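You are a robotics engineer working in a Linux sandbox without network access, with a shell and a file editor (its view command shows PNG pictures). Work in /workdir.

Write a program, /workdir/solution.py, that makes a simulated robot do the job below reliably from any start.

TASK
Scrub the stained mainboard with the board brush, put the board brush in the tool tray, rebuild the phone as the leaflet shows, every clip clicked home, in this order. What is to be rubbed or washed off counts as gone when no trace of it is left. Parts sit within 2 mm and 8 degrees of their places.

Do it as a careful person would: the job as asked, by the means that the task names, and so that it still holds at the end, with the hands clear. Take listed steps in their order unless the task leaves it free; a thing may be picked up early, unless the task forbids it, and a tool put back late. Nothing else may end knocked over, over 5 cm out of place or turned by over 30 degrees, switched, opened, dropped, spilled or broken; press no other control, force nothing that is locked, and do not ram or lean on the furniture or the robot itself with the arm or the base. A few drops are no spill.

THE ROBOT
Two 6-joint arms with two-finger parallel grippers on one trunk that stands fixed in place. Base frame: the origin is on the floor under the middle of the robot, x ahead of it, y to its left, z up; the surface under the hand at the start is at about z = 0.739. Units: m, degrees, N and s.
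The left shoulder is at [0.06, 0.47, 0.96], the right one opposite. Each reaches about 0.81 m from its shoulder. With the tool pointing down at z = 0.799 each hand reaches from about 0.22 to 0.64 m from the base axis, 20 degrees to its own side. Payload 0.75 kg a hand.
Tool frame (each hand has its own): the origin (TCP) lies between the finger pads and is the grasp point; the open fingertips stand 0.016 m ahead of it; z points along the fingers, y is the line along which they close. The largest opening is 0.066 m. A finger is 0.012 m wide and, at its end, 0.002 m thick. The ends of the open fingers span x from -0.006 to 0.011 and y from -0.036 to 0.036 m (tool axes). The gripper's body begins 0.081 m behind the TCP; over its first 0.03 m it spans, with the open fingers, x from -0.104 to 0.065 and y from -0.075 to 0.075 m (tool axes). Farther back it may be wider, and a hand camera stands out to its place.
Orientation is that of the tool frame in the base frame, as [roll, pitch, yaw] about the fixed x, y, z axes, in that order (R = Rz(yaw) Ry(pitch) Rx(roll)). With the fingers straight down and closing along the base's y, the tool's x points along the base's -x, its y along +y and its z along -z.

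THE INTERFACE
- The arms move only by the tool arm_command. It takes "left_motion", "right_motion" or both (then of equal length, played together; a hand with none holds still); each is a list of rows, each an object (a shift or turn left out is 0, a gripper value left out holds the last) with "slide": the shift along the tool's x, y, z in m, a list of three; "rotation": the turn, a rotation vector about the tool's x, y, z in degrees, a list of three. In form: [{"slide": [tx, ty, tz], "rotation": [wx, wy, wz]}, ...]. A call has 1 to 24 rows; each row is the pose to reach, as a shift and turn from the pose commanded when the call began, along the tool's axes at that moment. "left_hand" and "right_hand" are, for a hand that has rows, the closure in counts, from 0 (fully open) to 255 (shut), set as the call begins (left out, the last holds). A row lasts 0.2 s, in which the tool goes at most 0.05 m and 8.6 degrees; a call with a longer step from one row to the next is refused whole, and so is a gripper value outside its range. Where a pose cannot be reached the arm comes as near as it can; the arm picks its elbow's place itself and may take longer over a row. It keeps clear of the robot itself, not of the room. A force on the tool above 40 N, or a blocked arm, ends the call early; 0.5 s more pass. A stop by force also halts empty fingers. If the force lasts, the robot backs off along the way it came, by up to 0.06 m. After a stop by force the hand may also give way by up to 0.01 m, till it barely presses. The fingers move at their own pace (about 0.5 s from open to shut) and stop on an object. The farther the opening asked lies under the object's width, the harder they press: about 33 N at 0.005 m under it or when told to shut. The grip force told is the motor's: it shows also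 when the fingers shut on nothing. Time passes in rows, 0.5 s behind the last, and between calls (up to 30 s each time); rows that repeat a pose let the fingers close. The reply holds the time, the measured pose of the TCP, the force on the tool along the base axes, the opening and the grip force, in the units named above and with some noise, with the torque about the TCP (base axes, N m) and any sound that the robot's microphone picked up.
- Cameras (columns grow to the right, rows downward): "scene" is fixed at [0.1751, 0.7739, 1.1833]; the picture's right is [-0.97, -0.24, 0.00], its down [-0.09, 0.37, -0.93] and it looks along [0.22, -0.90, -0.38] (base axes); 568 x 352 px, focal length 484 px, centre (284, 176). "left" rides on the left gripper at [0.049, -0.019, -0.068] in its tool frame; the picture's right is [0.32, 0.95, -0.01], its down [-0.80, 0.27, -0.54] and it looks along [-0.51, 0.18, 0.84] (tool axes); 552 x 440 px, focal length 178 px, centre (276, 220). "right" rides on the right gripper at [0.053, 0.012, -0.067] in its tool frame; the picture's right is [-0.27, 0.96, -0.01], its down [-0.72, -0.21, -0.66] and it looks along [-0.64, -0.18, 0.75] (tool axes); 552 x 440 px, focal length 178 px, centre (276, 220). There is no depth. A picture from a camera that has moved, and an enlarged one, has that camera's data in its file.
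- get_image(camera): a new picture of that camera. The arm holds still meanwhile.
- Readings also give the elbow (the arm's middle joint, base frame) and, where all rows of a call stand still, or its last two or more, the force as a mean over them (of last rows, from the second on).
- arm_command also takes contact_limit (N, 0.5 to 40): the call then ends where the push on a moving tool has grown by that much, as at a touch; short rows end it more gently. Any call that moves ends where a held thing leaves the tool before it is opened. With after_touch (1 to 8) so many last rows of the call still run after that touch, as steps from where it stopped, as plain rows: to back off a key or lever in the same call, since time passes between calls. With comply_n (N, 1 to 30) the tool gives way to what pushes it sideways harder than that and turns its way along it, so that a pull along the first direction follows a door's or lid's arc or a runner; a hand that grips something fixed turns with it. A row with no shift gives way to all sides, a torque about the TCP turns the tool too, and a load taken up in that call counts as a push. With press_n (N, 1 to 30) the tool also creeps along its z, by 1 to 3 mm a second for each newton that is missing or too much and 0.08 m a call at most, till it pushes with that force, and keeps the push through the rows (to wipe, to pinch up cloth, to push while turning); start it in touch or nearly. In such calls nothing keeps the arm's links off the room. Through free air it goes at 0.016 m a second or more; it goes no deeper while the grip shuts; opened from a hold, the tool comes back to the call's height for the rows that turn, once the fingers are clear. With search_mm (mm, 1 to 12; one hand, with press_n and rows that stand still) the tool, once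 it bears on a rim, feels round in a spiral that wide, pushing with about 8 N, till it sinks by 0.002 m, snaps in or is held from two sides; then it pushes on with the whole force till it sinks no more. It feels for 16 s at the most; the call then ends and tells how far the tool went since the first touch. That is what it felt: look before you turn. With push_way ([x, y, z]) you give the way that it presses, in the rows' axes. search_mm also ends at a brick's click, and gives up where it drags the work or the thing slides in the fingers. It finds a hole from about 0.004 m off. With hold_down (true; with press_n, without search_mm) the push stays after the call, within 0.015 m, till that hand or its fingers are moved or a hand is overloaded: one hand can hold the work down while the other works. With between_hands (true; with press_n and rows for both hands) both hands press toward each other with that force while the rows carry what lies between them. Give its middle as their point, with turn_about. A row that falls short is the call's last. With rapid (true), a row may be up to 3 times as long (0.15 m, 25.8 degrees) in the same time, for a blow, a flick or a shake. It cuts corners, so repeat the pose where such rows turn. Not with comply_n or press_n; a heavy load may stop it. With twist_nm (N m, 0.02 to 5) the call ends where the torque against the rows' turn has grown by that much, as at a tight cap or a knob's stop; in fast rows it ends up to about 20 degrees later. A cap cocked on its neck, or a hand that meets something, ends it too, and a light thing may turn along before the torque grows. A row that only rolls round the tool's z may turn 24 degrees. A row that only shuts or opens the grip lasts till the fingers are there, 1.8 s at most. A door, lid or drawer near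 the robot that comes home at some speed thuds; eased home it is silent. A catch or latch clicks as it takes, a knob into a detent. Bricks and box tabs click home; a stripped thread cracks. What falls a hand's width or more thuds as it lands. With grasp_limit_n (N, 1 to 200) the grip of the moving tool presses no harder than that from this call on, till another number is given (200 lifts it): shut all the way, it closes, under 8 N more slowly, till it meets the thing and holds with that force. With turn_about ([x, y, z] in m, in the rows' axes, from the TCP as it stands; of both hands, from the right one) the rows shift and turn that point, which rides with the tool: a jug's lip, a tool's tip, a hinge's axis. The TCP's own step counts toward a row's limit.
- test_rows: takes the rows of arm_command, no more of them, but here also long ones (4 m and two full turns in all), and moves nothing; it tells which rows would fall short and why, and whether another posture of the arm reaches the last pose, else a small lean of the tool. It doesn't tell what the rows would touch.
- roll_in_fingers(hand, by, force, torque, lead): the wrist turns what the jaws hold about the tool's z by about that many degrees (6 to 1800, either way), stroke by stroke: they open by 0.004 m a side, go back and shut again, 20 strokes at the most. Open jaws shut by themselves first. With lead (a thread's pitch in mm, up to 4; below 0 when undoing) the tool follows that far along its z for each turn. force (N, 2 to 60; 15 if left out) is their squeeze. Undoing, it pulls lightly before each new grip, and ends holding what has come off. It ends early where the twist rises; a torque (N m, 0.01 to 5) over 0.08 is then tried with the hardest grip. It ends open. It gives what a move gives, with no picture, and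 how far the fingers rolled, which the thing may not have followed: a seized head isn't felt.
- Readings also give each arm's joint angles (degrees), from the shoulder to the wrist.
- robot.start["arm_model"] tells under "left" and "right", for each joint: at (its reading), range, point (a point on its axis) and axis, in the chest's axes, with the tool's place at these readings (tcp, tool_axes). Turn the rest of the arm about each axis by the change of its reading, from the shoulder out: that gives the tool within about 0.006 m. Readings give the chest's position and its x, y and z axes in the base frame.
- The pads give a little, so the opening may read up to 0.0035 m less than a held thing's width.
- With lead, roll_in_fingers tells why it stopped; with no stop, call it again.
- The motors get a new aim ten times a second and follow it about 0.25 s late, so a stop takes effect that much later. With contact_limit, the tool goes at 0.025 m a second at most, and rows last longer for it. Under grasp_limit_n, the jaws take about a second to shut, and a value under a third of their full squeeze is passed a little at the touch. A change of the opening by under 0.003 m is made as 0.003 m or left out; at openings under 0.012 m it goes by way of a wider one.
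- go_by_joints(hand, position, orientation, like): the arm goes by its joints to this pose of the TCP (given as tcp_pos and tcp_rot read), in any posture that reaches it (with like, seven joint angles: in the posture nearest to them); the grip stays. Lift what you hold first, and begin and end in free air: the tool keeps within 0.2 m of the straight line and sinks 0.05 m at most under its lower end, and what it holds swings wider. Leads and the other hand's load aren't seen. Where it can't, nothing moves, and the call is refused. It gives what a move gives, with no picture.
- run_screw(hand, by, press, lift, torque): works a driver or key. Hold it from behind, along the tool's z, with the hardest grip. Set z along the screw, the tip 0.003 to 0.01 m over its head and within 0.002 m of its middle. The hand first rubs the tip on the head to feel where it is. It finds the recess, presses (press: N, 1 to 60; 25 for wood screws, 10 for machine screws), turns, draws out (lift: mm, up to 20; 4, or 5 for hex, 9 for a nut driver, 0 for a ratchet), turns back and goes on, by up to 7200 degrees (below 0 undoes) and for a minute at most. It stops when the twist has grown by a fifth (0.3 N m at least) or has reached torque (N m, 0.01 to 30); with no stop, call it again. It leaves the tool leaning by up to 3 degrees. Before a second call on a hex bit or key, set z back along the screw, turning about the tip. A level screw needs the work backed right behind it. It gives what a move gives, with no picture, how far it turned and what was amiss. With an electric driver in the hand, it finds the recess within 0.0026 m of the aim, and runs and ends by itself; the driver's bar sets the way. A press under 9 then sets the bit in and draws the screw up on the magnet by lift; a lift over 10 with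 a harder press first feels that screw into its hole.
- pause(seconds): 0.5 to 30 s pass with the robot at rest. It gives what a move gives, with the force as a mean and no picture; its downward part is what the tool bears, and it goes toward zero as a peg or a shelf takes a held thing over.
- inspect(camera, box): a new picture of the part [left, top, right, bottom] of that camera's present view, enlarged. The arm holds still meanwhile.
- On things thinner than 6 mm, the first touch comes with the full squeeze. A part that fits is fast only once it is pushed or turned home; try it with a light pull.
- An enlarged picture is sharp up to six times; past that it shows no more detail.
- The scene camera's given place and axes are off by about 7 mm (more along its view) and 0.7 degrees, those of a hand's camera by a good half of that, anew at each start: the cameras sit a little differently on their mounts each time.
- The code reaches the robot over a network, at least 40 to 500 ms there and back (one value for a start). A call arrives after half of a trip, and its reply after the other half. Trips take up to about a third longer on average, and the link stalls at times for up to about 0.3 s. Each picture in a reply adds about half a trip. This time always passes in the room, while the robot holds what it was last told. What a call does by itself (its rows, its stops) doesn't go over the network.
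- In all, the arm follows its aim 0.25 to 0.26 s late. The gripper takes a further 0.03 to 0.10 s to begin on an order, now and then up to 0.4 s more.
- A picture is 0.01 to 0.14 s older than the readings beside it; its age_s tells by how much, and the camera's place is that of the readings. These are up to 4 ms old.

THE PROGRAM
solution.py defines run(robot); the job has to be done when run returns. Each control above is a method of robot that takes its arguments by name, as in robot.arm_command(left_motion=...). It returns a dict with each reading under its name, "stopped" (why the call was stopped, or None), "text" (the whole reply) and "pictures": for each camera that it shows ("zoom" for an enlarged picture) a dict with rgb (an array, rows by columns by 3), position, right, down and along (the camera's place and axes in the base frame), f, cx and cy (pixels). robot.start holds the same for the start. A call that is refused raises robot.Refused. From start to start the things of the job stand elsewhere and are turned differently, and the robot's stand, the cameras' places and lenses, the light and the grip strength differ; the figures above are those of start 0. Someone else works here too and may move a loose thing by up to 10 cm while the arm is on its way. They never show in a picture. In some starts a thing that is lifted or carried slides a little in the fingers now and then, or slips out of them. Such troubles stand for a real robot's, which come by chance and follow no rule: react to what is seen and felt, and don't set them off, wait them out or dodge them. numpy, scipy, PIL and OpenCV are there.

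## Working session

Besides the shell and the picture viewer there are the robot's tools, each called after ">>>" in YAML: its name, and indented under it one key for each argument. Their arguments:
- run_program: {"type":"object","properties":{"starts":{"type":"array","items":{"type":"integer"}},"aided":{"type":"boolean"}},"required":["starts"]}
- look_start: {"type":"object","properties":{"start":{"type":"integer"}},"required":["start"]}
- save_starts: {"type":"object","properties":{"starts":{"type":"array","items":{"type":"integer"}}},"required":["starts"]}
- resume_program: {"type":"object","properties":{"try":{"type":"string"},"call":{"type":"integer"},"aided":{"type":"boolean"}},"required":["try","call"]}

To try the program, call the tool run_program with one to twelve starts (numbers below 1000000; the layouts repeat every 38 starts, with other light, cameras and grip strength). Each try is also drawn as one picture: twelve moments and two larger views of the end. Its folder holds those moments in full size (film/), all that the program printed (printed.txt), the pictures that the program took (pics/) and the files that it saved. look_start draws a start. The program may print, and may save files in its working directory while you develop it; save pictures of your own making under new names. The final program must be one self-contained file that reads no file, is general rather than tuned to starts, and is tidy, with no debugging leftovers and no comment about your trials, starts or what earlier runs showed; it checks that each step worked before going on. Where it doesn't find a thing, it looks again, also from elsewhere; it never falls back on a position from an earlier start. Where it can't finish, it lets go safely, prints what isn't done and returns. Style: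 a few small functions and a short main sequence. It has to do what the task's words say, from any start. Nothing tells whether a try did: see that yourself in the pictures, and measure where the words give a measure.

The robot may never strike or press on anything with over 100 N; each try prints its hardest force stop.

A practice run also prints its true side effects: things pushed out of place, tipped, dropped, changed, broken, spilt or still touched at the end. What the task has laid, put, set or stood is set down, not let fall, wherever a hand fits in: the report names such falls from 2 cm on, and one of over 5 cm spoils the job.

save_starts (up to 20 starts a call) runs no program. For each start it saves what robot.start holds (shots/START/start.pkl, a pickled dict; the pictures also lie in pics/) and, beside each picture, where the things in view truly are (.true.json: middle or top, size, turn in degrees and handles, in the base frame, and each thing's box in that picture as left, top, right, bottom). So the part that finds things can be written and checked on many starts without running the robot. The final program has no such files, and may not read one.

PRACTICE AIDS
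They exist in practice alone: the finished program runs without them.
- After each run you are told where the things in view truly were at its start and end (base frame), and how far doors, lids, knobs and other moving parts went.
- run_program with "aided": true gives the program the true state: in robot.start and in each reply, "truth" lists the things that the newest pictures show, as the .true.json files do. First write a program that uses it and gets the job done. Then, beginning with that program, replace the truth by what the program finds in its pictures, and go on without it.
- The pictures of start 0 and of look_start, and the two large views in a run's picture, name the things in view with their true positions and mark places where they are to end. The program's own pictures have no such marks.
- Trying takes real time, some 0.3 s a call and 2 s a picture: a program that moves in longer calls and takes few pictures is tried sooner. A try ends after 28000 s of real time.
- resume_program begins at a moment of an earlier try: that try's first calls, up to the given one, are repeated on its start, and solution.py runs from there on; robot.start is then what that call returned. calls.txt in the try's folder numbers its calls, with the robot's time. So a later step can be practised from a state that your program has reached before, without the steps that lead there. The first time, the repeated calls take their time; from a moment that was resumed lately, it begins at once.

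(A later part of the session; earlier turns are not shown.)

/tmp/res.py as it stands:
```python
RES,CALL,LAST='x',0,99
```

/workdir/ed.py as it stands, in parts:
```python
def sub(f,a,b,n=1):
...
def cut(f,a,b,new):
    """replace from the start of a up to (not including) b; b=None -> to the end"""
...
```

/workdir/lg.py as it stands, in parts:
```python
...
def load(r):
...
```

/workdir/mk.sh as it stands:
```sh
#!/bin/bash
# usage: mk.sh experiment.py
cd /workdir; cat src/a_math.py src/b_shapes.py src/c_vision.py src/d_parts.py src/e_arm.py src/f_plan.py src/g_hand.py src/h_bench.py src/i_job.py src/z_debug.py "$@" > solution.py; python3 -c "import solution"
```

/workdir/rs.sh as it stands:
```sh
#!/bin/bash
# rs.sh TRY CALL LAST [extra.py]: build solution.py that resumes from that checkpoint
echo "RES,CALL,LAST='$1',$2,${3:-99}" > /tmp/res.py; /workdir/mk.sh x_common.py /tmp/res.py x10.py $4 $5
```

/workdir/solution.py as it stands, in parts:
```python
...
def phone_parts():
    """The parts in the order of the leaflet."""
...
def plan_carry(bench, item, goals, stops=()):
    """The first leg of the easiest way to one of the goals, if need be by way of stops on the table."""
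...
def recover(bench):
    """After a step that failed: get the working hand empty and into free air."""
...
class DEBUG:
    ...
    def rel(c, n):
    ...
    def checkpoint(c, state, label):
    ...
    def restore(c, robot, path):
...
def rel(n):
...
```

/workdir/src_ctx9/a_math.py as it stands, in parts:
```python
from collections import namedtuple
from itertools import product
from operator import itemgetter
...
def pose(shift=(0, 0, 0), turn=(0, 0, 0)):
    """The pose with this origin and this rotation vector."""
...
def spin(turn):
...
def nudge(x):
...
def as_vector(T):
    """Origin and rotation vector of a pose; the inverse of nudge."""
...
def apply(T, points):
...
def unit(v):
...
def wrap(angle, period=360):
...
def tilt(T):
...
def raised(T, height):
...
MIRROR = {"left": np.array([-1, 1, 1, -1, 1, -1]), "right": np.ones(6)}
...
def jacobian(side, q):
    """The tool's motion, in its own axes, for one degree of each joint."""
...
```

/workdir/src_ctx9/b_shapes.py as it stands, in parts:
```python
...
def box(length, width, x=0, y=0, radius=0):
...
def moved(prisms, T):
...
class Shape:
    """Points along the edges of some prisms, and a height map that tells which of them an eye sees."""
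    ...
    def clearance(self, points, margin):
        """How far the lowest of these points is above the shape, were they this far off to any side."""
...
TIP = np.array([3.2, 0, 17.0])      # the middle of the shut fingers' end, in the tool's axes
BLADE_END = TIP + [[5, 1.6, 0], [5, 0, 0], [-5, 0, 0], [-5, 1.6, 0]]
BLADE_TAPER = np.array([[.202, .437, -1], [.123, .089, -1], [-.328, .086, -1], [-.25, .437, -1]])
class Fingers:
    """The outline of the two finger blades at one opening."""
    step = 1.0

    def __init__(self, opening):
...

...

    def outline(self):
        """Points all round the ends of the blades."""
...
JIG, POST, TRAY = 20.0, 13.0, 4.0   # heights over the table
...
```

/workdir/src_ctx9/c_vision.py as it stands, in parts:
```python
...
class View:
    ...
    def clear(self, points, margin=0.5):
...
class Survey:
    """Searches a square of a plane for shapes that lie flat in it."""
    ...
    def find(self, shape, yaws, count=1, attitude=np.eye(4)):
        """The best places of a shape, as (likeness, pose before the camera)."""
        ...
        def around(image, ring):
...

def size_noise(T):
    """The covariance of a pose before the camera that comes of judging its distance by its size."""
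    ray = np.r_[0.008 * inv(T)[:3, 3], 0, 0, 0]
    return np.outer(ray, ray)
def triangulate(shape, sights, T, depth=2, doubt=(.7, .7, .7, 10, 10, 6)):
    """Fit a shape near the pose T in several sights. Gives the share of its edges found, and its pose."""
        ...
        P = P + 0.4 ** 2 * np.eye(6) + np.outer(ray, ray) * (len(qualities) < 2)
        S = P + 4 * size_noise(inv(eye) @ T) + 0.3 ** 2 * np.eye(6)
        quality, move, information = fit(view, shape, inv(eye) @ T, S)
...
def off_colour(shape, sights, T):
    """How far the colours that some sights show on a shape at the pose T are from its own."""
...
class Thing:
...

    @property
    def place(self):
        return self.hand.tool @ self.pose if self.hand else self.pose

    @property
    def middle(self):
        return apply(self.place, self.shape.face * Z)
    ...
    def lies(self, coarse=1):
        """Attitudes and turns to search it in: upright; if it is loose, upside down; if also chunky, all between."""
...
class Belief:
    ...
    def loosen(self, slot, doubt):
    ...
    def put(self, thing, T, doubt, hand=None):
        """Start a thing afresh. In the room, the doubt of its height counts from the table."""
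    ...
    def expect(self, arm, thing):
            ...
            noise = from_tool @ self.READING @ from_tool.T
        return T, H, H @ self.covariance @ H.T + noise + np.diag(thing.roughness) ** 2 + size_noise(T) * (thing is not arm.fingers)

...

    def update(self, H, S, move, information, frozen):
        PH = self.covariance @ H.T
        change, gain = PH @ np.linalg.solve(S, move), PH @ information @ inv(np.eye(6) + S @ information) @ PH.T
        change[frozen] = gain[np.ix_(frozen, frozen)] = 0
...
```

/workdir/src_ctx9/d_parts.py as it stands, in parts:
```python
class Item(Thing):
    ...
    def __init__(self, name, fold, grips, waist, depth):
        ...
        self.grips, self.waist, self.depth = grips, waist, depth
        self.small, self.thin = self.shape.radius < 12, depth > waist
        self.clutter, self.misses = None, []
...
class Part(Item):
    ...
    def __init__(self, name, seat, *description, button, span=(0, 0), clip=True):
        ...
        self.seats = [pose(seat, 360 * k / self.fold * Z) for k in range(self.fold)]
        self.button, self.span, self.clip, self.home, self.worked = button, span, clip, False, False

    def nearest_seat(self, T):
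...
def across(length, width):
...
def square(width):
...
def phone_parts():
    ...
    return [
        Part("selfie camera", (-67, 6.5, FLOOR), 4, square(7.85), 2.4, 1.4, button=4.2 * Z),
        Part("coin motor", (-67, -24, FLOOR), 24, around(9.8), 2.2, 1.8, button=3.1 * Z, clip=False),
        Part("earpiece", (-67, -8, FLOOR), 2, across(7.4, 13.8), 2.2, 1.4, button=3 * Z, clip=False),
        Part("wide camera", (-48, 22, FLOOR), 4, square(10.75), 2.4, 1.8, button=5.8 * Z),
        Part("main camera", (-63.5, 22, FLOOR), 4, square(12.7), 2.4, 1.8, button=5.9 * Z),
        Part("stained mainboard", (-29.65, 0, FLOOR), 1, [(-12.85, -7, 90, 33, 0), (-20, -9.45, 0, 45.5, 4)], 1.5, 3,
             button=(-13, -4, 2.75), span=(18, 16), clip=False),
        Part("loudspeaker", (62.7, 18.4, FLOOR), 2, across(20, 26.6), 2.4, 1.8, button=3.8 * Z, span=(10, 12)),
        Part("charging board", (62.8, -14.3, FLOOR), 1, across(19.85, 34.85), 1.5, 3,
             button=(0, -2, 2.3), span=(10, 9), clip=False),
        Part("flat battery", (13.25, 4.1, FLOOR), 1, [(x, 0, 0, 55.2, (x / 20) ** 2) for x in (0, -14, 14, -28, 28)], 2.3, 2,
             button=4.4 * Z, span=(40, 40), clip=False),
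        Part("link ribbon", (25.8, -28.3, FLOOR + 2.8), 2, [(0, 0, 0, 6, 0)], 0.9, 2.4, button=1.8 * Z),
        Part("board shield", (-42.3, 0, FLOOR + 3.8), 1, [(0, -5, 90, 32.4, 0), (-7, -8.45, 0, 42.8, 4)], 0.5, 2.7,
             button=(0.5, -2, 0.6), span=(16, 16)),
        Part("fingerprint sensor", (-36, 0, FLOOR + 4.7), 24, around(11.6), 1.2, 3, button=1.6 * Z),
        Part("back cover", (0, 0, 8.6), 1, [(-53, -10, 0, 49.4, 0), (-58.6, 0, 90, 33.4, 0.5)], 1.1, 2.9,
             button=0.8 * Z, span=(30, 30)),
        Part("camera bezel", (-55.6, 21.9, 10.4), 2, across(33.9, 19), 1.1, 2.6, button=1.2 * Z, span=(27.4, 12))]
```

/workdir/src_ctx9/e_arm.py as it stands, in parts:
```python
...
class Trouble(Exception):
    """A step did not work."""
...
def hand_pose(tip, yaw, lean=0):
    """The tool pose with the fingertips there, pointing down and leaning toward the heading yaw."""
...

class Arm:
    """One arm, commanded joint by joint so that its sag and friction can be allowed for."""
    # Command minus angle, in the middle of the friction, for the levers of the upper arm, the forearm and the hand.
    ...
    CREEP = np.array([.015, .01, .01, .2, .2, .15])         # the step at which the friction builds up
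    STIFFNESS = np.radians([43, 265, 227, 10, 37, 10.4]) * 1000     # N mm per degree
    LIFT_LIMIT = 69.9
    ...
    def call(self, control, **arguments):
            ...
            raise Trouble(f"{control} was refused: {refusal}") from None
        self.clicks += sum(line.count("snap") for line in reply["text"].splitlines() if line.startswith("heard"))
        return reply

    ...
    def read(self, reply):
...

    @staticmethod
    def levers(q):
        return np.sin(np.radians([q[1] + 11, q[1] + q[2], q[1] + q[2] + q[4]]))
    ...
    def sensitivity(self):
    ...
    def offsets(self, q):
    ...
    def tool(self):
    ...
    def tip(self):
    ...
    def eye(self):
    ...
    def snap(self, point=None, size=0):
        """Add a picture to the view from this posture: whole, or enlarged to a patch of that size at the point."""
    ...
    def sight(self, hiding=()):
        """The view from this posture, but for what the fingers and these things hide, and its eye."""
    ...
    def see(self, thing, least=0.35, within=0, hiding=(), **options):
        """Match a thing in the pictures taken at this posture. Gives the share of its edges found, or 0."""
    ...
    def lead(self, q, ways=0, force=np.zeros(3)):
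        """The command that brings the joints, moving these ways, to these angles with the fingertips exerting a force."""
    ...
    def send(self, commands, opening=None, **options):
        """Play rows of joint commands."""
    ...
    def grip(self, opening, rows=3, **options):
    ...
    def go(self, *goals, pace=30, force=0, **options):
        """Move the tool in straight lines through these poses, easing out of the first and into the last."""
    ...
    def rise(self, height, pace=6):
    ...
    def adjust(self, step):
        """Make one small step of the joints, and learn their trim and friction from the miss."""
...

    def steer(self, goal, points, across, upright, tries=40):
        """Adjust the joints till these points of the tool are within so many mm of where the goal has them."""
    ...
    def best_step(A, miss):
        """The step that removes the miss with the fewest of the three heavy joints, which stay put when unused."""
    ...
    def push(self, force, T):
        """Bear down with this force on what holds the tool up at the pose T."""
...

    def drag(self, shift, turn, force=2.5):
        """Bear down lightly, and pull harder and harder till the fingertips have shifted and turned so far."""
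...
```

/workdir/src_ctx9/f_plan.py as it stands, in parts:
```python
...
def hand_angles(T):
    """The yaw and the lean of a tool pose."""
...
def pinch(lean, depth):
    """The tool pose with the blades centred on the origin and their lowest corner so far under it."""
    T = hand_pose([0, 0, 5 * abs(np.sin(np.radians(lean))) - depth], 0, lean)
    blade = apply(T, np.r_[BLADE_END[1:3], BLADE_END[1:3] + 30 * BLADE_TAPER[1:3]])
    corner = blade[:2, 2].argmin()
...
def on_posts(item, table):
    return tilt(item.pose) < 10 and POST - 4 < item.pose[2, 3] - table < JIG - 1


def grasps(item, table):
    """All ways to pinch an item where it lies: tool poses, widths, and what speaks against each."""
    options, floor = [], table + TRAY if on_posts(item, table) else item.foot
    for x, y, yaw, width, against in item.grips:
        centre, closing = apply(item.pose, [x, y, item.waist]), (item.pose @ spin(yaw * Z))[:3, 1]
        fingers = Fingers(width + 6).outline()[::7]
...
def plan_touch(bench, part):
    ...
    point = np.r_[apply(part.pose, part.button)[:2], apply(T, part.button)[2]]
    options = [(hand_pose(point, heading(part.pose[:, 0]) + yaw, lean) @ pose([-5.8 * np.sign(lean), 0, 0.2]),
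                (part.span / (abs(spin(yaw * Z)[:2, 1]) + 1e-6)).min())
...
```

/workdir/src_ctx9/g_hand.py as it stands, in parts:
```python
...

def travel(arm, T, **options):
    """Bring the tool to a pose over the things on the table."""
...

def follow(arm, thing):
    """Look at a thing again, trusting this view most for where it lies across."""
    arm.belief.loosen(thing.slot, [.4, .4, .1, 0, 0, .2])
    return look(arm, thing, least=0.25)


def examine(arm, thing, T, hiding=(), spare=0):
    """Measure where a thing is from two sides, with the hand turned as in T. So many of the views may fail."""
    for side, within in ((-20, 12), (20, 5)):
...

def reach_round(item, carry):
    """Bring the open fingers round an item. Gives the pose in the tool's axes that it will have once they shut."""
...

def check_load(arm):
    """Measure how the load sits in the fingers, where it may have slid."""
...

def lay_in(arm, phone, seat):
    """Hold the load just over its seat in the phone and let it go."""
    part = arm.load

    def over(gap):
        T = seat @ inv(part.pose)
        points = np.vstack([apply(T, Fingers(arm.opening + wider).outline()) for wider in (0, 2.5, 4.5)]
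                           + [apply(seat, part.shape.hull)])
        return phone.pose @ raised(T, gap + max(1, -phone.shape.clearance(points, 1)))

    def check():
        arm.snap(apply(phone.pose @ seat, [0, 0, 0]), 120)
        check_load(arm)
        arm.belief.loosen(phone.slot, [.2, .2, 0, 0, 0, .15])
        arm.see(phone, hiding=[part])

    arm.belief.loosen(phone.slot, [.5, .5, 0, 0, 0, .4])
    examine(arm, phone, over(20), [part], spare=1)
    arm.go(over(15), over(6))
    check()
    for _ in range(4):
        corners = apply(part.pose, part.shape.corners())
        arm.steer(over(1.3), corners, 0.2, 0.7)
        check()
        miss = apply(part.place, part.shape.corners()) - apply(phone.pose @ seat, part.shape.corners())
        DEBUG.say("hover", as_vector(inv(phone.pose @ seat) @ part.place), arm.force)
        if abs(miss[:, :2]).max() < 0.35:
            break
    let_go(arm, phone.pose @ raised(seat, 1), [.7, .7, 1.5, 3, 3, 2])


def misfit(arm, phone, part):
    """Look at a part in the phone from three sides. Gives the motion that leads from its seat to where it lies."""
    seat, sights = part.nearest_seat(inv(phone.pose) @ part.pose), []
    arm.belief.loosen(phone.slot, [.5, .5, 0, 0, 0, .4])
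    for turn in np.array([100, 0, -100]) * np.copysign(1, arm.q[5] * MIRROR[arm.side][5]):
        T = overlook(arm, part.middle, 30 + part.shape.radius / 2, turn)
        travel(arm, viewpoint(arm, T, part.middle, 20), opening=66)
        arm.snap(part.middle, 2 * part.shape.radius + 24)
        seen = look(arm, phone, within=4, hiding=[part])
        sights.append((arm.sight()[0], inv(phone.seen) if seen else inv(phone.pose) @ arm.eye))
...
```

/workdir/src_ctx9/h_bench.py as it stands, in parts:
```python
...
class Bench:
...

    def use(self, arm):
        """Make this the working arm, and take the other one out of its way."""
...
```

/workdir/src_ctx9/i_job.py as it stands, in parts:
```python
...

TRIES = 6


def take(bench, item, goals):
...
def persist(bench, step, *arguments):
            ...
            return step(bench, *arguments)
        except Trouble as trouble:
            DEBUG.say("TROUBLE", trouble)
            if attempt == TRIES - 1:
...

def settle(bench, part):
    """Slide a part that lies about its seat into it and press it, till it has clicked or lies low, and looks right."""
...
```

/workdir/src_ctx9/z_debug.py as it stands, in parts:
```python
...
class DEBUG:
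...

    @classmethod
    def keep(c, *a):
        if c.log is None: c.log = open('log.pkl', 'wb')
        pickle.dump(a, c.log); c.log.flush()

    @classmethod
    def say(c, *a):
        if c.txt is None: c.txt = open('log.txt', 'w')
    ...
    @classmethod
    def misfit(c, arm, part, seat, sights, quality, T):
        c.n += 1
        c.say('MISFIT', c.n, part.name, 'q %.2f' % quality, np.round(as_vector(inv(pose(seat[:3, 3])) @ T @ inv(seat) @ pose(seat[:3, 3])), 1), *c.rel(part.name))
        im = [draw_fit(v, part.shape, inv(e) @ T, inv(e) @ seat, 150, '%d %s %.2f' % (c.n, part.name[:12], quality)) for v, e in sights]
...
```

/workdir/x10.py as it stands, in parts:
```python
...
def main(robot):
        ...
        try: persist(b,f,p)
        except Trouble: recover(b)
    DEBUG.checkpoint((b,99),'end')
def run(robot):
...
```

View /workdir/v/a.png

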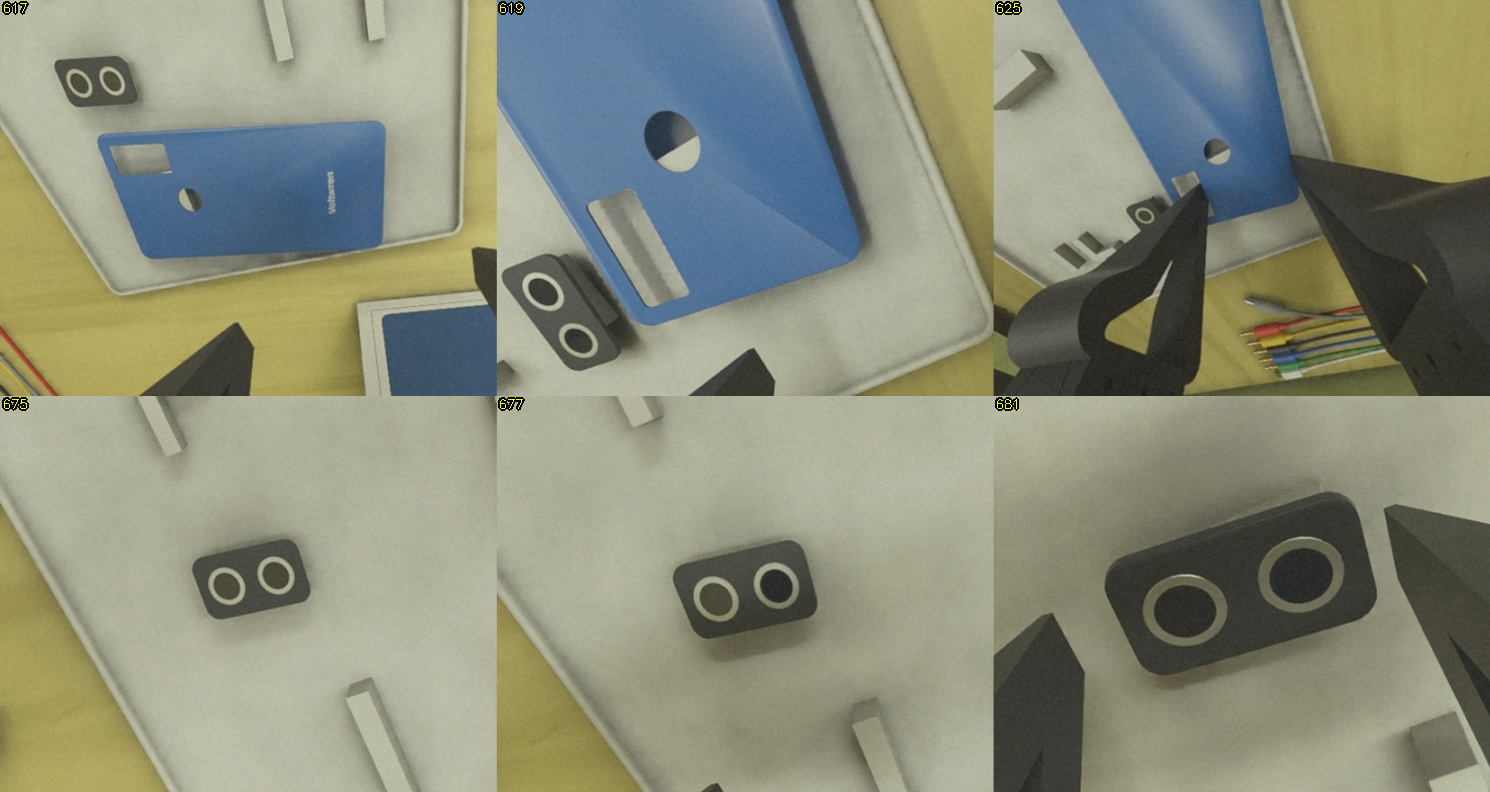

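```bash
cd /workdir && cat ed.py && python3 - <<'E'
from ed import *
# vision
sub('src/c_vision.py','''def size_noise(T):
    """The covariance of a pose before the camera that comes of judging its distance by its size."""
    ray = np.r_[0.008 * inv(T)[:3, 3], 0, 0, 0]''','''def size_noise(shape, T):
    """The covariance of a shape's pose before the camera that comes of judging its distance by its size."""
    ray = np.r_[(0.001 + 0.28 / shape.radius) * inv(T)[:3, 3], 0, 0, 0]''')
sub('src/c_vision.py','S = P + 4 * size_noise(inv(eye) @ T) + 0.3','S = P + size_noise(shape, inv(eye) @ T) + 0.3')
sub('src/c_vision.py','''        return T, H, H @ self.covariance @ H.T + noise + np.diag(thing.roughness) ** 2 + size_noise(T) * (thing is not arm.fingers)''',
'''        return T, H, H @ self.covariance @ H.T + noise + np.diag(thing.roughness) ** 2 + size_noise(thing.shape, T)''')
sub('src/b_shapes.py','''    step = 1.0
''','''    step, radius = 1.0, np.inf
''')
sub('src/c_vision.py','''    def update(self, H, S, move, information, frozen):
        PH = self.covariance @ H.T
        change, gain = PH @ np.linalg.solve(S, move), PH @ information @ inv(np.eye(6) + S @ information) @ PH.T''',
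'''    def feel(self, arm, thing, higher):
        """Learn from a touch of the fingertips that a thing lies so much higher than it was thought to."""
        H = np.zeros((1, len(self.state)))
        H[0, thing.slot[:3]], H[0, arm.slot[:12]] = thing.pose[2, :3], -arm.tool[2, :3] @ arm.sensitivity()[:3]
        self.update(H, H @ self.covariance @ H.T + 0.1 ** 2, [higher], np.array([[1e4]]), self.lasting)

    def update(self, H, S, move, information, frozen):
        PH = self.covariance @ H.T
        change, gain = PH @ np.linalg.solve(S, move), PH @ information @ inv(np.eye(len(S)) + S @ information) @ PH.T''')
# parts
sub('src/d_parts.py','self.shape.radius < 12, depth > waist','self.shape.radius < 12, self.shape.face < 2.5')
sub('src/d_parts.py','''        self.button, self.span, self.clip, self.home, self.worked = button, span, clip, False, False
''','''        self.button, self.span, self.clip = button, span, clip
        self.laid, self.stuck, self.clicks_before = False, False, None
''')
sub('src/d_parts.py','square(7.85), 2.4, 1.4','square(7.85), 2.1, 1.1')
sub('src/d_parts.py','around(9.8), 2.2, 1.8','around(9.8), 2.5, 1.2')
sub('src/d_parts.py','across(7.4, 13.8), 2.2, 1.4','across(7.4, 13.8), 2.5, 1.2')
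sub('src/d_parts.py','square(10.75), 2.4, 1.8','square(10.75), 3.2, 1.5')
sub('src/d_parts.py','square(12.7), 2.4, 1.8','square(12.7), 3.2, 1.5')
sub('src/d_parts.py','across(20, 26.6), 2.4, 1.8','across(20, 26.6), 2.8, 1.5')
sub('src/d_parts.py','across(19.85, 34.85), 1.5, 3','across(19.85, 34.85), 1.3, 1.1')
sub('src/d_parts.py','-28, 28)], 2.3, 2,','-28, 28)], 3, 1.6,')
sub('src/d_parts.py','6, 0)], 0.9, 2.4','6, 0)], 0.9, 1.4')
sub('src/d_parts.py','42.8, 4)], 0.5, 2.7','42.8, 4)], 0.5, 1.1')
sub('src/d_parts.py','around(11.6), 1.2, 3','around(11.6), 1.1, 0.9')
sub('src/d_parts.py','across(33.9, 19), 1.1, 2.6','across(33.9, 19), 1.1, 1')
# arm
sub('src/e_arm.py','[43, 265, 227, 10, 37, 10.4]','[76, 210, 225, 36, 78, 18]')
sub('src/e_arm.py','''        self.clicks += sum(line.count("snap") for line in reply["text"].splitlines() if line.startswith("heard"))
''','''        heard = "".join(line for line in reply["text"].splitlines() if line.startswith("heard"))
        self.clicks += heard.count("snap") - heard.count("pop")
''')
sub('src/e_arm.py','''    @property
    def mount(self):''','''    @property
    def lowest(self):
        return lowest(self.tool, self.opening)

    @property
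    def mount(self):''')
sub('src/e_arm.py','''class Arm:
''','''def fingertips(opening, width=TIP_WIDTH):
    """The corners of the fingers' ends, in the tool's axes."""
    return TIP + np.c_[box(width, opening), np.full(4, -0.2)]


def lowest(T, opening=0):
    """How far down the fingertips reach at a tool pose."""
    return apply(T, fingertips(opening))[:, 2].min()


class Arm:
''')
sub('src/b_shapes.py','''BLADE_END = TIP''','''TIP_WIDTH = 11.6                    # as far as touching goes
BLADE_END = TIP''')
cut('src/e_arm.py','    def steer(self, goal','    @staticmethod\n    def best_step','''    def linearise(self, goal, points):
        """How the joints shift these points of the tool and turn the tool, and what of that is missing to a goal."""
        T = self.tool
        J = np.kron(np.eye(2), T[:3, :3]) @ jacobian(self.side, self.q + self.offsets(self.q))
        levers = np.radians(np.dot(points, T[:3, :3].T))
        return (np.vstack([J[:3] + np.cross(J[3:].T, lever).T for lever in levers] + [J[3:]]),
                np.r_[(apply(goal, points) - apply(T, points)).ravel(), as_vector(goal @ inv(T))[3:]])

    def steer(self, goal, points, across, upright, tries=40):
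        """Adjust the joints till these points of the tool are within so many mm of where the goal has them."""
        scale = np.r_[np.tile([across, across, upright], len(points)), 2.5, 2.5, 2.5]
        self.trim_doubt = np.maximum(self.trim_doubt, (0.3 * self.SCATTER) ** 2)
        for attempt in range(tries + 1):
            A, miss = self.linearise(goal, points)
            DEBUG.steer(self, attempt, miss, len(points))
            if abs(miss / scale).max() < 1 + attempt / tries or attempt == tries:
                DEBUG.steered(self)
                return abs(miss / scale).max() < 2
            self.adjust(self.best_step(A / scale[:, None], miss / scale))

''')
s=open('src/e_arm.py').read();s=s[:s.index('    def drag(')]+'''    def drag(self, shift, turn, force=4):
        """Bear down lightly, and pull harder and harder till the fingertips have shifted and turned so far."""
        tips = fingertips(self.opening, 0)[1:3]
        goal = pose(self.tip + shift, turn * Z) @ pose(-self.tip) @ self.tool
        way = unit(self.linearise(goal, tips)[1][:6])
        weight = np.r_[np.ones(6), 0.15, 0.15, 0.15]
        for pull in np.arange(0.5, 6, 0.6):
            A, miss = self.linearise(goal, tips)
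            if miss[:6] @ way < 0.4:
                break
            A = A * weight[:, None] * [1, 0, 1, 1, 1, 1]     # the shoulder has too much friction for this
            step = np.linalg.solve(A.T @ A + 0.01 * np.eye(6), A.T @ (miss * [1, 1, 0, 1, 1, 0, 0, 0, 0.15]))
            self.send([self.lead(self.q + step, np.tanh(step / 0.2), pull * unit(shift) - force * Z)])
            DEBUG.say("   drag", apply(goal, TIP) - self.tip, self.force)
'''
open('src/e_arm.py','w').write(s)
# plan
sub('src/f_plan.py','''    T = hand_pose([0, 0, 5 * abs(np.sin(np.radians(lean))) - depth], 0, lean)
''','''    T = hand_pose(0 * Z, 0, lean)
    T = raised(T, -depth - lowest(T))
''')
sub('src/f_plan.py','''    options, floor = [], table + TRAY if on_posts(item, table) else item.foot
    for x, y, yaw, width, against in item.grips:
''','''    options, floor = [], ground(item, table)
    for x, y, yaw, width, against in item.grips:
        against = np.inf if against >= 3 and on_posts(item, table) else against
''')
sub('src/f_plan.py','''    return tilt(item.pose) < 10 and POST - 4 < item.pose[2, 3] - table < JIG - 1
''','''    return tilt(item.pose) < 10 and (POST + TRAY) / 2 < item.pose[2, 3] - table < JIG


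def ground(item, table):
    """The height of what is under the fingers beside an item."""
    return item.foot - (POST - TRAY) * on_posts(item, table)
''')
sub('src/f_plan.py','pose([-5.8 * np.sign(lean), 0, 0.2])','pose([-TIP_WIDTH / 2 * np.sign(lean), 0, 0.2])')
E
grep -n "size_noise" src/*.py *.py | grep -v "^solution" | cut -c1-140
```

```text
def sub(f,a,b,n=1):
    f='/workdir/src/'+f.replace('.py','')+'.py' if '/' not in f else f
    s=open(f).read()
    assert s.count(a)>=1,('missing',f,a[:60])
    assert n==0 or s.count(a)==n,('count',s.count(a),f,a[:60])
    open(f,'w').write(s.replace(a,b))
def cut(f,a,b,new):
    """replace from the start of a up to (not including) b; b=None -> to the end"""
    f='/workdir/src/'+f.replace('.py','')+'.py' if '/' not in f else f
    s=open(f).read();assert s.count(a)==1,('count',s.count(a),a[:60]);i=s.index(a);j=len(s) if b is None else s.index(b,i+1)
    open(f,'w').write(s[:i]+new+s[j:])
src/c_vision.py:241:def size_noise(shape, T):
src/c_vision.py:253:        S = P + size_noise(shape, inv(eye) @ T) + 0.3 ** 2 * np.eye(6)
src/c_vision.py:390:        return T, H, H @ self.covariance @ H.T + noise + np.diag(thing.roughness) ** 2 + size_noise(thing.shape, T)
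```

```bash
cd /workdir && python3 - <<'E'
from ed import *
sub('c_vision','''def size_noise(shape, T):
    """The covariance of a shape's pose before the camera that comes of judging its distance by its size."""
    ray = np.r_[(0.001 + 0.28 / shape.radius) * inv(T)[:3, 3], 0, 0, 0]''','''def size_noise(T, share):
    """The covariance of a pose before the camera that comes of misjudging a thing's size by this share."""
    ray = np.r_[share * inv(T)[:3, 3], 0, 0, 0]''')
sub('c_vision','size_noise(shape, inv(eye) @ T) + 0.3','size_noise(inv(eye) @ T, 0.016) + 0.3')
sub('c_vision','''        return T, H, H @ self.covariance @ H.T + noise + np.diag(thing.roughness) ** 2 + size_noise(thing.shape, T)''',
'''        noise = noise + np.diag(thing.roughness) ** 2 + size_noise(T, 0.001 + 0.28 / thing.shape.radius)
        return T, H, H @ self.covariance @ H.T + noise''')
cut('g_hand','def reach_round(','def check_load(','''def feel_ground(arm, item):
    """Set the open fingers down on either side of an item, and so learn how high it lies."""
    floor = ground(item, arm.belief.table)
    arm.rise(floor + 0.5 - arm.lowest, pace=4)
    arm.push(5, arm.tool)
    DEBUG.say("FEEL", item.name, "%.2f" % (arm.lowest - floor), "lean %.0f" % hand_angles(arm.tool)[1], arm.side, arm.force)
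    if abs(arm.lowest - floor) < 3:
        arm.belief.feel(arm, item, arm.lowest - floor)
    arm.push(0.5, arm.tool)


def reach_round(item, carry):
    """Bring the open fingers round an item. Gives the pose in the tool's axes that it will have once they shut."""
    arm, grasp, pads = carry.arm, tied(carry.start, item), fingertips(carry.width)
    examine(arm, item, grasp())
    item.misses.append(inv(item.pose) @ grasp())
    raised_up = on_posts(item, arm.belief.table)
    above = 3 + apply(item.pose, item.shape.hull)[:, 2].max() - lowest(grasp())
    arm.go(aloft(arm, grasp()), raised(grasp(), above + 2), opening=carry.width + 8 + 5 * raised_up)
    follow(arm, item)
    arm.steer(raised(grasp(), above), pads, 1, 2, 15)
    item.loose = True
    if (isinstance(item, Part) and abs(wrap(tilt(item.pose), 180)) < 10 and item.foot < arm.belief.table + JIG
            and not (raised_up and item.shape.radius > 40)):
        feel_ground(arm, item)
    free = lowest(grasp()) > ground(item, arm.belief.table) + 0.6 or arm.lowest > lowest(grasp()) + 2
    if free:
        arm.rise(lowest(grasp()) - arm.lowest, pace=4)
    follow(arm, item)
    if free:
        arm.steer(grasp(), pads * [0.3, 0.5, 1], 0.7 if item.small else 1.3, 0.4 - 0.18 * item.thin + item.roughness[2], 20)
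    DEBUG.say("before", as_vector(inv(grasp()) @ arm.tool), "low %.2f" % (arm.lowest - item.foot), arm.force)
    return nudge(as_vector(inv(arm.tool) @ grasp()) * [1, 0, 1, 0, 1, 0]) @ inv(grasp()) @ item.pose


def pick(item, carry):
    """Pinch an item as planned, and lift it. Tells whether the fingers have it squarely."""
    arm, held = carry.arm, reach_round(item, carry)
    height = arm.tip[2]
    arm.grip(0, 6, grasp_limit_n=15)
    DEBUG.say("SHUT %s %.1f of %.1f" % (item.name, arm.opening, carry.width))
    squarely = abs(arm.opening + 0.7 - carry.width) < (1.5 if item.small else 3.5)
    if arm.opening < 0.5 * min(carry.width, 12) or not squarely and item.foot > arm.belief.table + POST - 4:
        raise Trouble(f"the fingers missed the {item.name}")
    arm.belief.put(item, held, item.roughness + [.5, .5, .2, 1, 1, 1.5], arm)
    arm.load = item
    look(arm, item)
    arm.rise(20)
    DEBUG.say("rose %.1f" % (arm.tip[2] - height))
    if arm.tip[2] < height + 14.5:
        arm.rise(height - arm.tip[2], pace=4)
        let_go(arm, item.place, np.full(6, 3))
        raise Trouble(f"the {item.name} does not come away freely")
    item.misses.clear()
    return squarely


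''')
cut('g_hand','def follow(','def examine(','''def follow(arm, thing):
    """Look at a thing again, trusting this view most for where it lies across."""
    arm.belief.loosen(thing.slot, [.4, .4, .1, 0, 0, .2])
    if not look(arm, thing, least=0.25):
        raise Trouble(f"the {thing.name} is not where it was")


''')
E
```

```text
(no output)
```

```bash
cd /workdir && for d in runs/039*; do grep -h "MISFIT\|height\|touch\|dragged" $d/log.txt | sed 's/  */ /g; s/^\[[0-9]* [0-9]*s\] //; s/MISFIT [0-9]*/\n/; s/\[ /[/g; s/ \]/]/g; s/\. / /g; s/ camera//; s/stained //; s/askew.*//; s/dragged.*/D/' | tr '\n' '~' | sed 's/~~/\n/g; s/~/ /g' | grep -i "coin\|earp\|mainb\|charg\|batt" | cut -c1-135; done
```

```text
  charging board q 0.63 [0.6 1.5 1.2 4.8 -1.1 0.2] [63.3 -13.1 3 0.] tilt 4 touch [0.2 0.16 1.7] 10.8  D height -0.0 True
 charging board q 0.69 [0 -0.3 -0 -0.1 -0 0.2] [62.4 -15.1 3 0.] tilt 0
 coin motor q 0.25 [-0.7 -1.2 1 5.7 -0.1 0.2] [-67.6 -20.6 2 -6.] tilt 90
 earpiece q 0.64 [0.4 0.1 -0.3 1.2 -3.4 0.4] [-66.3 -7.6 3 0.] tilt 0 touch [0.09 0.82 0.22] 0.0  D height -0.0 True
 earpiece q 0.66 [0.2 0.2 -0.3 2 0.1 0.4] [-66.3 -7.6 3 0.] tilt 0
 flat battery q 0.92 [0.3 -0.5 0.5 0.1 -0 -0.2] [13.8 3.7 3 -1.] tilt 0 touch [-0.08 -0.14 0.54] 46.5  height -0.1 True
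 flat battery q 0.81 [0.3 0.7 1 -2.1 -0.1 -0.1] [13 4.8 3 -1.] tilt 0 
 coin motor q 0.52 [0.3 -2.9 1.3 -19.7 0.4 -0.6] [-66 -26.2 3 -103.] tilt 21 touch [-0.07 -0.65 1.19] 0.0  D height -3.1 True
 coin motor q 0.50 [-0.4 -4 1.3 -17.4 3.2 -0.7] [-66.6 -27 3 -103.] tilt 21 touch [0.16 0.4 1.27] 0.0  D height -3.2 True
 coin motor q 0.28 [3.1 1.4 -2.4 12.8 3.7 0.2] [-71.1 -21.3 1 -118.] tilt 61
 flat battery q 0.81 [-1.3 -3.6 3.8 -0.2 -2.9 -0.] [11.2 1.8 5 0.] tilt 0 touch [-0.13 -0.45 1.29] 39.9  D height 0.7 True
 flat battery q 0.86 [-1.6 0.2 1.3 0.6 0.3 -0.1] [11.3 5.4 3 0.] tilt 2 touch [-0.05 0.1 1.32] 40.300000000000004  D height -0.1 True
 flat battery q 0.92 [0.7 -0.5 -0.7 0.1 -0.4 0.] [13.5 5 3 0.] tilt 0 
  mainboard q 0.70 [-0.3 0.2 0.1 -0.2 -0.1 0.3] [-30 0.5 3 -0.] tilt 0 touch [0.23 0.55 0.14] 22.599999999999998  height -0.3 True
 mainboard q 0.72 [-0.2 0.2 0.1 -0.2 0.2 -0.] [-30 0.5 3 -0.] tilt 0
 charging board q 0.75 [-0.9 2.1 1.5 4.6 -0.1 -0.2] [61.8 -13.1 3 -1.] tilt 5 touch [-0.2 0.3 2.46] 13.100000000000001  D height 0.2 Tr
 charging board q 0.59 [-0.2 -0.3 0.3 -0.4 -1.5 0.4] [62.7 -15.1 3 -0.] tilt 0
  mainboard q 0.67 [0 -0 0.2 -0.4 -1 0.8] [-29.4 0.1 3 0.] tilt 0 touch [-0.43 0.67 0.2] 18.2  height -0.3 True
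 mainboard q 0.67 [0.1 -0.3 -0.3 0.6 0 0.2] [-29.6 -0.9 3 0.] tilt 0
 charging board q 0.68 [-0.7 -0.7 -0.1 -0.5 0.4 0.2] [62.2 -16 3 0.] tilt 0 touch [0.13 -1 0.36] 11.6  height 0.2 True
 charging board q 0.71 [-0.8 -0.3 -0 -0.3 -0.4 0.1] [62.3 -15.1 3 0.] tilt 0
 coin motor q 0.54 [0.7 -0.5 0.2 -3.6 -7.3 0.7] [-66.9 -23.7 3 -174.] tilt 7 touch [-0.71 -0.04 0.7] 0.0  D height 0.4 True
 coin motor q 0.48 [-0.3 0.2 -0.1 9.3 2.4 1.9] [-66.9 -23.7 3 -175.] tilt 0
 earpiece q 0.66 [0.5 1.8 0.5 7.5 -5.8 -2.3] [-66.2 -5.7 3 -3.] tilt 9 touch [-0.23 -0.44 1.45] 0.0  D height 0.2 True
 earpiece q 0.67 [0.6 1.3 0.4 7.3 -4.7 -0.9] [-66.3 -6.7 3 -1.] tilt 9 touch [0.09 -0.52 1.63] 0.0  D height 0.2 True
 earpiece q 0.71 [0.1 -0.1 -0.3 0.1 -6.7 -0.1] [-67.3 -7.7 3 -0.] tilt 0
 flat battery q 0.92 [0.8 0.5 0.3 0.4 -0.7 0.] [14.2 4.5 3 -0.] tilt 0 touch [-0.01 0.19 0.16] 46.0  height 0.0 True
 flat battery q 0.93 [0.3 0.1 0.1 0.5 -0.5 0.1] [13.2 5.5 3 -0.] tilt 0 
```

```bash
cd /workdir && python3 - <<'E'
from ed import *
cut('g_hand','def lay_in(',None,'''def lay_in(arm, phone, seat):
    """Hold the load just over its seat in the phone and let it go."""
    part, corners = arm.load, arm.load.shape.corners()
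    gap, play = 1.1, 0.55 if part.thin and part.clip else 0.35

    def over(gap):
        T = seat @ inv(part.pose)
        points = np.vstack([apply(T, Fingers(arm.opening + wider).outline()) for wider in (0, 2.5, 4.5)]
                           + [apply(seat, part.shape.hull)])
        return phone.pose @ raised(T, gap + max(1.8, -phone.shape.clearance(points, 1)))

    def check():
        arm.snap((phone.pose @ seat)[:3, 3], 120)
        check_load(arm)
        arm.belief.loosen(phone.slot, [.2, .2, 0, 0, 0, .15])
        arm.see(phone, hiding=[part])

    arm.belief.loosen(phone.slot, JIG_PLAY)
    examine(arm, phone, over(20), [part], spare=1)
    arm.go(over(15), over(6))
    check()
    for _ in range(5):
        if not arm.steer(over(gap), apply(part.pose, corners), 0.6 * play, 0.7):
            gap += 0.6
        check()
        DEBUG.say("hover", as_vector(inv(phone.pose @ seat) @ part.place), arm.force)
        if abs(apply(part.place, corners) - apply(phone.pose @ seat, corners))[:, :2].max() < play:
            break
    let_go(arm, phone.pose @ raised(seat, 1.4), [.7, .7, 1.5, 3, 3, 2])


def misfit(arm, phone, part):
    """Look at a part in the phone from three sides. Gives the motion from its seat to where it lies, if it is seen."""
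    shape, seat, sights = part.shape, part.nearest_seat(inv(phone.pose) @ part.pose), []
    arm.belief.loosen(phone.slot, JIG_PLAY)
    for turn in np.array([100, 0, -100]) * np.copysign(1, arm.q[5] * MIRROR[arm.side][5]):
        T = overlook(arm, part.middle, 30 + shape.radius / 2, turn)
        travel(arm, viewpoint(arm, T, part.middle, 20), opening=66)
        arm.snap(part.middle, 2 * shape.radius + 24)
        seen = look(arm, phone, within=4, hiding=[part])
        sights.append((arm.sight()[0], inv(phone.seen) if seen else inv(phone.pose) @ arm.eye))
    view, eye = sights[0]
    survey = Survey(view, inv(eye) @ raised(seat, shape.face + 1), shape.radius + 5 * shape.step + 5, shape.step)
    starts = seat, inv(phone.pose) @ part.pose, eye @ survey.find(shape, range(-24, 25, 3))[0][1]
    doubt = 1.2, 1.2, .6, 40 / shape.radius, 40 / shape.radius, 3
    quality, T = max((triangulate(shape, sights, start, 0.5, doubt) for start in starts), key=first)
    DEBUG.misfit(arm, part, seat, sights, quality, T, off_colour(shape, sights, T))
    if quality < 0.33:
        return None
    arm.belief.put(part, phone.pose @ T, np.ones(6))
    return as_vector(inv(seat) @ T) * [1, 1, 1, 1, 1, part.fold < 24]


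def touch(arm, T, opening):
    """Set the fingertips down lightly at the pose T. Gives how far over it they come to rest."""
    travel(arm, raised(T, 10), opening=opening)
    for allowed in (1, 1.1, 1.2, 1.4, 1.7, np.inf):
        arm.steer(raised(T, 5), fingertips(opening, 0), 0.6, 1, 15)
        arm.rise(apply(T, TIP)[2] - arm.tip[2] - 0.5, pace=3)
        if norm((arm.tip - apply(T, TIP))[:2]) < allowed + opening / 10:
            break
        arm.rise(5)
    arm.push(2.5, arm.tool)
    return arm.lowest - lowest(T)


def press(arm, limit):
    """Bear down harder and harder, up to a force or a step past a click, or till the fingertips slide off."""
    T, clicks, out = arm.tool, arm.clicks, []
    for force in range(7, limit + 10, 5):
        clicked = arm.clicks > clicks
        arm.push(force, T)
        out.append("%d:%.1f/%d%s" % (force, (arm.tip - apply(T, TIP))[2], arm.force[2], "C" * (arm.clicks - clicks)))
        if clicked or arm.force[2] > limit or norm(arm.tip - apply(T, TIP)) > 3.5:
            break
    DEBUG.say("press", np.round(hand_angles(T)), (arm.tip - apply(T, TIP)) @ spin(hand_angles(T)[0] * Z)[:3, :3], *out)
    arm.push(0, T)
''')
sub('g_hand','def travel(arm','''JIG_PLAY = [.5, .5, 0, 0, 0, .4]    # how far a touch may shift and turn the frame in the jig


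def travel(arm''')
sub('z_debug','def misfit(c, arm, part, seat, sights, quality, T):','def misfit(c, arm, part, seat, sights, quality, T, colour=0):')
sub('z_debug',"c.say('MISFIT', c.n, part.name, 'q %.2f' % quality,","c.say('MISFIT', c.n, part.name, 'q %.2f c %.2f' % (quality, colour),")
sub('h_bench','''    def use(self, arm):''','''    @property
    def clicks(self):
        return sum(arm.clicks for arm in self.arms)

    def use(self, arm):''')
cut('i_job','def settle(',None,'''def lay_finger_on(bench, part):
    """Touch a part in the phone. Gives how much higher it feels than it will be when it is home."""
    arm, T, opening = plan_touch(bench, part)
    aim = tied(T, bench.phone)
    examine(bench.use(arm), bench.phone, T, [part], spare=2)
    height = touch(arm, aim(), opening)
    DEBUG.say("touch", arm.side, arm.tip - apply(aim(), TIP), "height %.2f" % height)
    return height


def settle(bench, part):
    """Slide a part that lies about its seat into it and press it, till it looks right and has clicked or lies low."""
    radius, pressed, slips = part.shape.radius, False, 0
    for attempt in range(9):
        clicked = part.clip and bench.clicks > part.clicks_before
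        if clicked and not part.thin:
            return
        error = misfit(bench.arm, bench.phone, part)
        if error is None or slips == 2:
            part.laid = clicked
            raise Trouble(f"the {part.name} is not at its seat")
        askew = max(norm(error[:2]) / 1.15, norm(error[3:5]) / (2 + 60 / radius), abs(error[5]) / 4)
        if clicked and askew < 1.5 + 0.1 * attempt:
            return
        if askew > 3.5:
            break
        height = lay_finger_on(bench, part)
        arm, home = bench.arm, not part.clip and max(askew, height / (0.45 + radius / 100)) < 1 + attempt / 12
        if height < -1.5:
            home, slips = False, slips + 1
        elif not home and (askew > 1 or pressed and (norm(error[:2]) > 0.5 or not part.clip)):
            way = part.pose[:3, :2] @ (np.radians([error[4], -error[3]]) * radius / 2 - error[:2])
            arm.drag(unit(way * [1, 1, 0]) * (norm(error[:2]) + (0 if part.thin and part.clip else 0.7)), -error[5])
            pressed = False
        elif not home:
            press(arm, 30 if part.clip else 20 if part.small else 10)
            pressed = True
        arm.rise(12, pace=5)
        if home:
            return
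    part.stuck = not (part.clip and bench.clicks > part.clicks_before)
    raise Trouble(f"the {part.name} does not go home")


def install(bench, part):
    """Put a part in the phone. One that lies about its seat already is only taken out if it is stuck there."""
    phone = bench.phone
    if part.clicks_before is None:
        part.clicks_before = bench.clicks
    if not part.laid:
        bench.locate(part)
    if part.stuck or not part.laid:
        part.laid = part.stuck = False
        carry = take(bench, part, [phone.pose @ seat for seat in part.seats])
        lay_in(carry.arm, phone, part.seats[carry.goal])
        part.laid = True
    settle(bench, part)
    part.loose = False
    phone.shape = Shape(phone.shape.prisms + moved(part.shape.prisms, part.nearest_seat(inv(phone.pose) @ part.pose)))


def steps(bench):
    """The job, as what each step is called, its function and what that is about."""
    board = next(part for part in bench.parts if "mainboard" in part.name)
    return ([("looking over the bench", Bench.get_bearings), (f"scrubbing the {board.name}", scrub, board),
             (f"putting away the {bench.brush.name}", stow, bench.brush)]
            + [(f"fitting the {part.name}", install, part) for part in bench.parts])


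def run(robot):
    bench = Bench(robot)
    to_do = steps(bench)
    try:
        while to_do:
            persist(bench, *to_do[0][1:])
            to_do.pop(0)
        print("The job is done.")
    except (Lost, *MISHAPS) as mishap:
        print(f"Giving up, as {mishap}. Not done: {', '.join(step[0] for step in to_do)}.")
    with suppress(*MISHAPS):
        persist(bench, recover)
        bench.use(None)
''')
sub('i_job','''        except Trouble as trouble:
            DEBUG.say("TROUBLE", trouble)''','''        except MISHAPS as trouble:
            DEBUG.trouble(trouble)''')
sub('i_job','TRIES = 6\n','''TRIES = 6
MISHAPS = Trouble, ValueError, IndexError, cv2.error     # the last three come of pictures that show too little
''')
sub('a_math','from itertools','from contextlib import suppress\nfrom itertools')
sub('z_debug','''    @classmethod
    def picture(''','''    @classmethod
    def trouble(c, t):
        import traceback
        c.say('TROUBLE', t if isinstance(t, Trouble) else traceback.format_exc()[-700:])

    @classmethod
    def picture(''')
E
```

```text
(no output)
```

```bash
cd /workdir && python3 - <<'E'
from ed import *
sub('i_job','if askew > 3.5:','if askew > 3 + radius / 8:')
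sub('./x10.py','except Trouble: recover(b)','except (Lost,*MISHAPS) as e: say("FAILED",p.name,e);recover(b)')
sub('./x10.py',"    DEBUG.checkpoint((b,99),'end')","    b.use(None);DEBUG.checkpoint((b,99),'end')\n    for p in b.parts: say('END',p.name,*DEBUG.rel(p.name),'want',p.seats[0][:3,3])")
E
cat > names.py <<'E'
import dis,builtins,types,solution as S
def walk(c):
    for i in dis.get_instructions(c):
        if i.opname in('LOAD_GLOBAL',) and not hasattr(S,i.argval) and not hasattr(builtins,i.argval): print('undefined',c.co_name,i.argval)
    for k in c.co_consts:
        if isinstance(k,types.CodeType): walk(k)
walk(compile(open('solution.py').read(),'s','exec'))
E
./rs.sh x 0 && python3 names.py; grep -n "\.home\|\.worked" solution.py; python3 - <<'E'
from off import *
b,k=DEBUG.restore(None,'runs/039_start48/ck757.pkl')
for p,n in zip(b.parts,phone_parts()):
    for k,v in n.__dict__.items():
        if k not in ('pose','hand','slot','clutter','misses'): setattr(p,k,v)
p=b.parts[11];b.belief.put(p,pose([456,124,b.belief.table+12]),[1.5,1.5,1.5,.2,.2,2])
c=plan_carry(b,p,[b.phone.pose@s for s in p.seats]);print(c.cost,hand_angles(c.start),lowest(c.start)-p.foot,ground(p,b.belief.table)-p.foot)
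z=p.pose[2,3];b.belief.feel(b.arm,p,1.0);print(p.pose[2,3]-z)
a=b.arm;a.send=lambda c,*x,**k:print(c[0]-a.lead(a.q,0,-4*Z));DEBUG.say=lambda *a:0
a.opening=0;a.drag(np.array([1.5,0,0]),0)
E
```

```text
0.7650756023025169 (np.float64(-44.99999999999999), np.float64(20.00000000000001)) 0.20000000000004547 -9.0
0.8574177978359785
[-0.44 -0.01  0.23 -0.14 -0.58 -0.15]
[-0.62 -0.03  0.19 -0.26 -0.64 -0.14]
[-0.81 -0.05  0.16 -0.37 -0.7  -0.14]
[-0.99 -0.06  0.12 -0.48 -0.76 -0.13]
[-1.17 -0.08  0.09 -0.59 -0.82 -0.13]
[-1.36 -0.09  0.05 -0.7  -0.88 -0.12]
[-1.54 -0.11  0.01 -0.81 -0.94 -0.12]
[-1.73 -0.13 -0.02 -0.92 -1.   -0.11]
[-1.91 -0.14 -0.06 -1.03 -1.06 -0.11]
[-2.1  -0.16 -0.09 -1.14 -1.12 -0.11]
```

```bash
cd /workdir && python3 - <<'E'
from ed import *
sub('c_vision','''        H = np.zeros((1, len(self.state)))
        H[0, thing''','''        H, height = np.zeros((1, len(self.state))), thing.pose[2, 3] + higher
        H[0, thing''')
sub('c_vision','''np.array([[1e4]]), self.lasting)
''','''np.array([[1e4]]), self.lasting)
        thing.pose[2, 3] = height
''')
E
./rs.sh x 0 && python3 names.py
```

```text
(no output)
```

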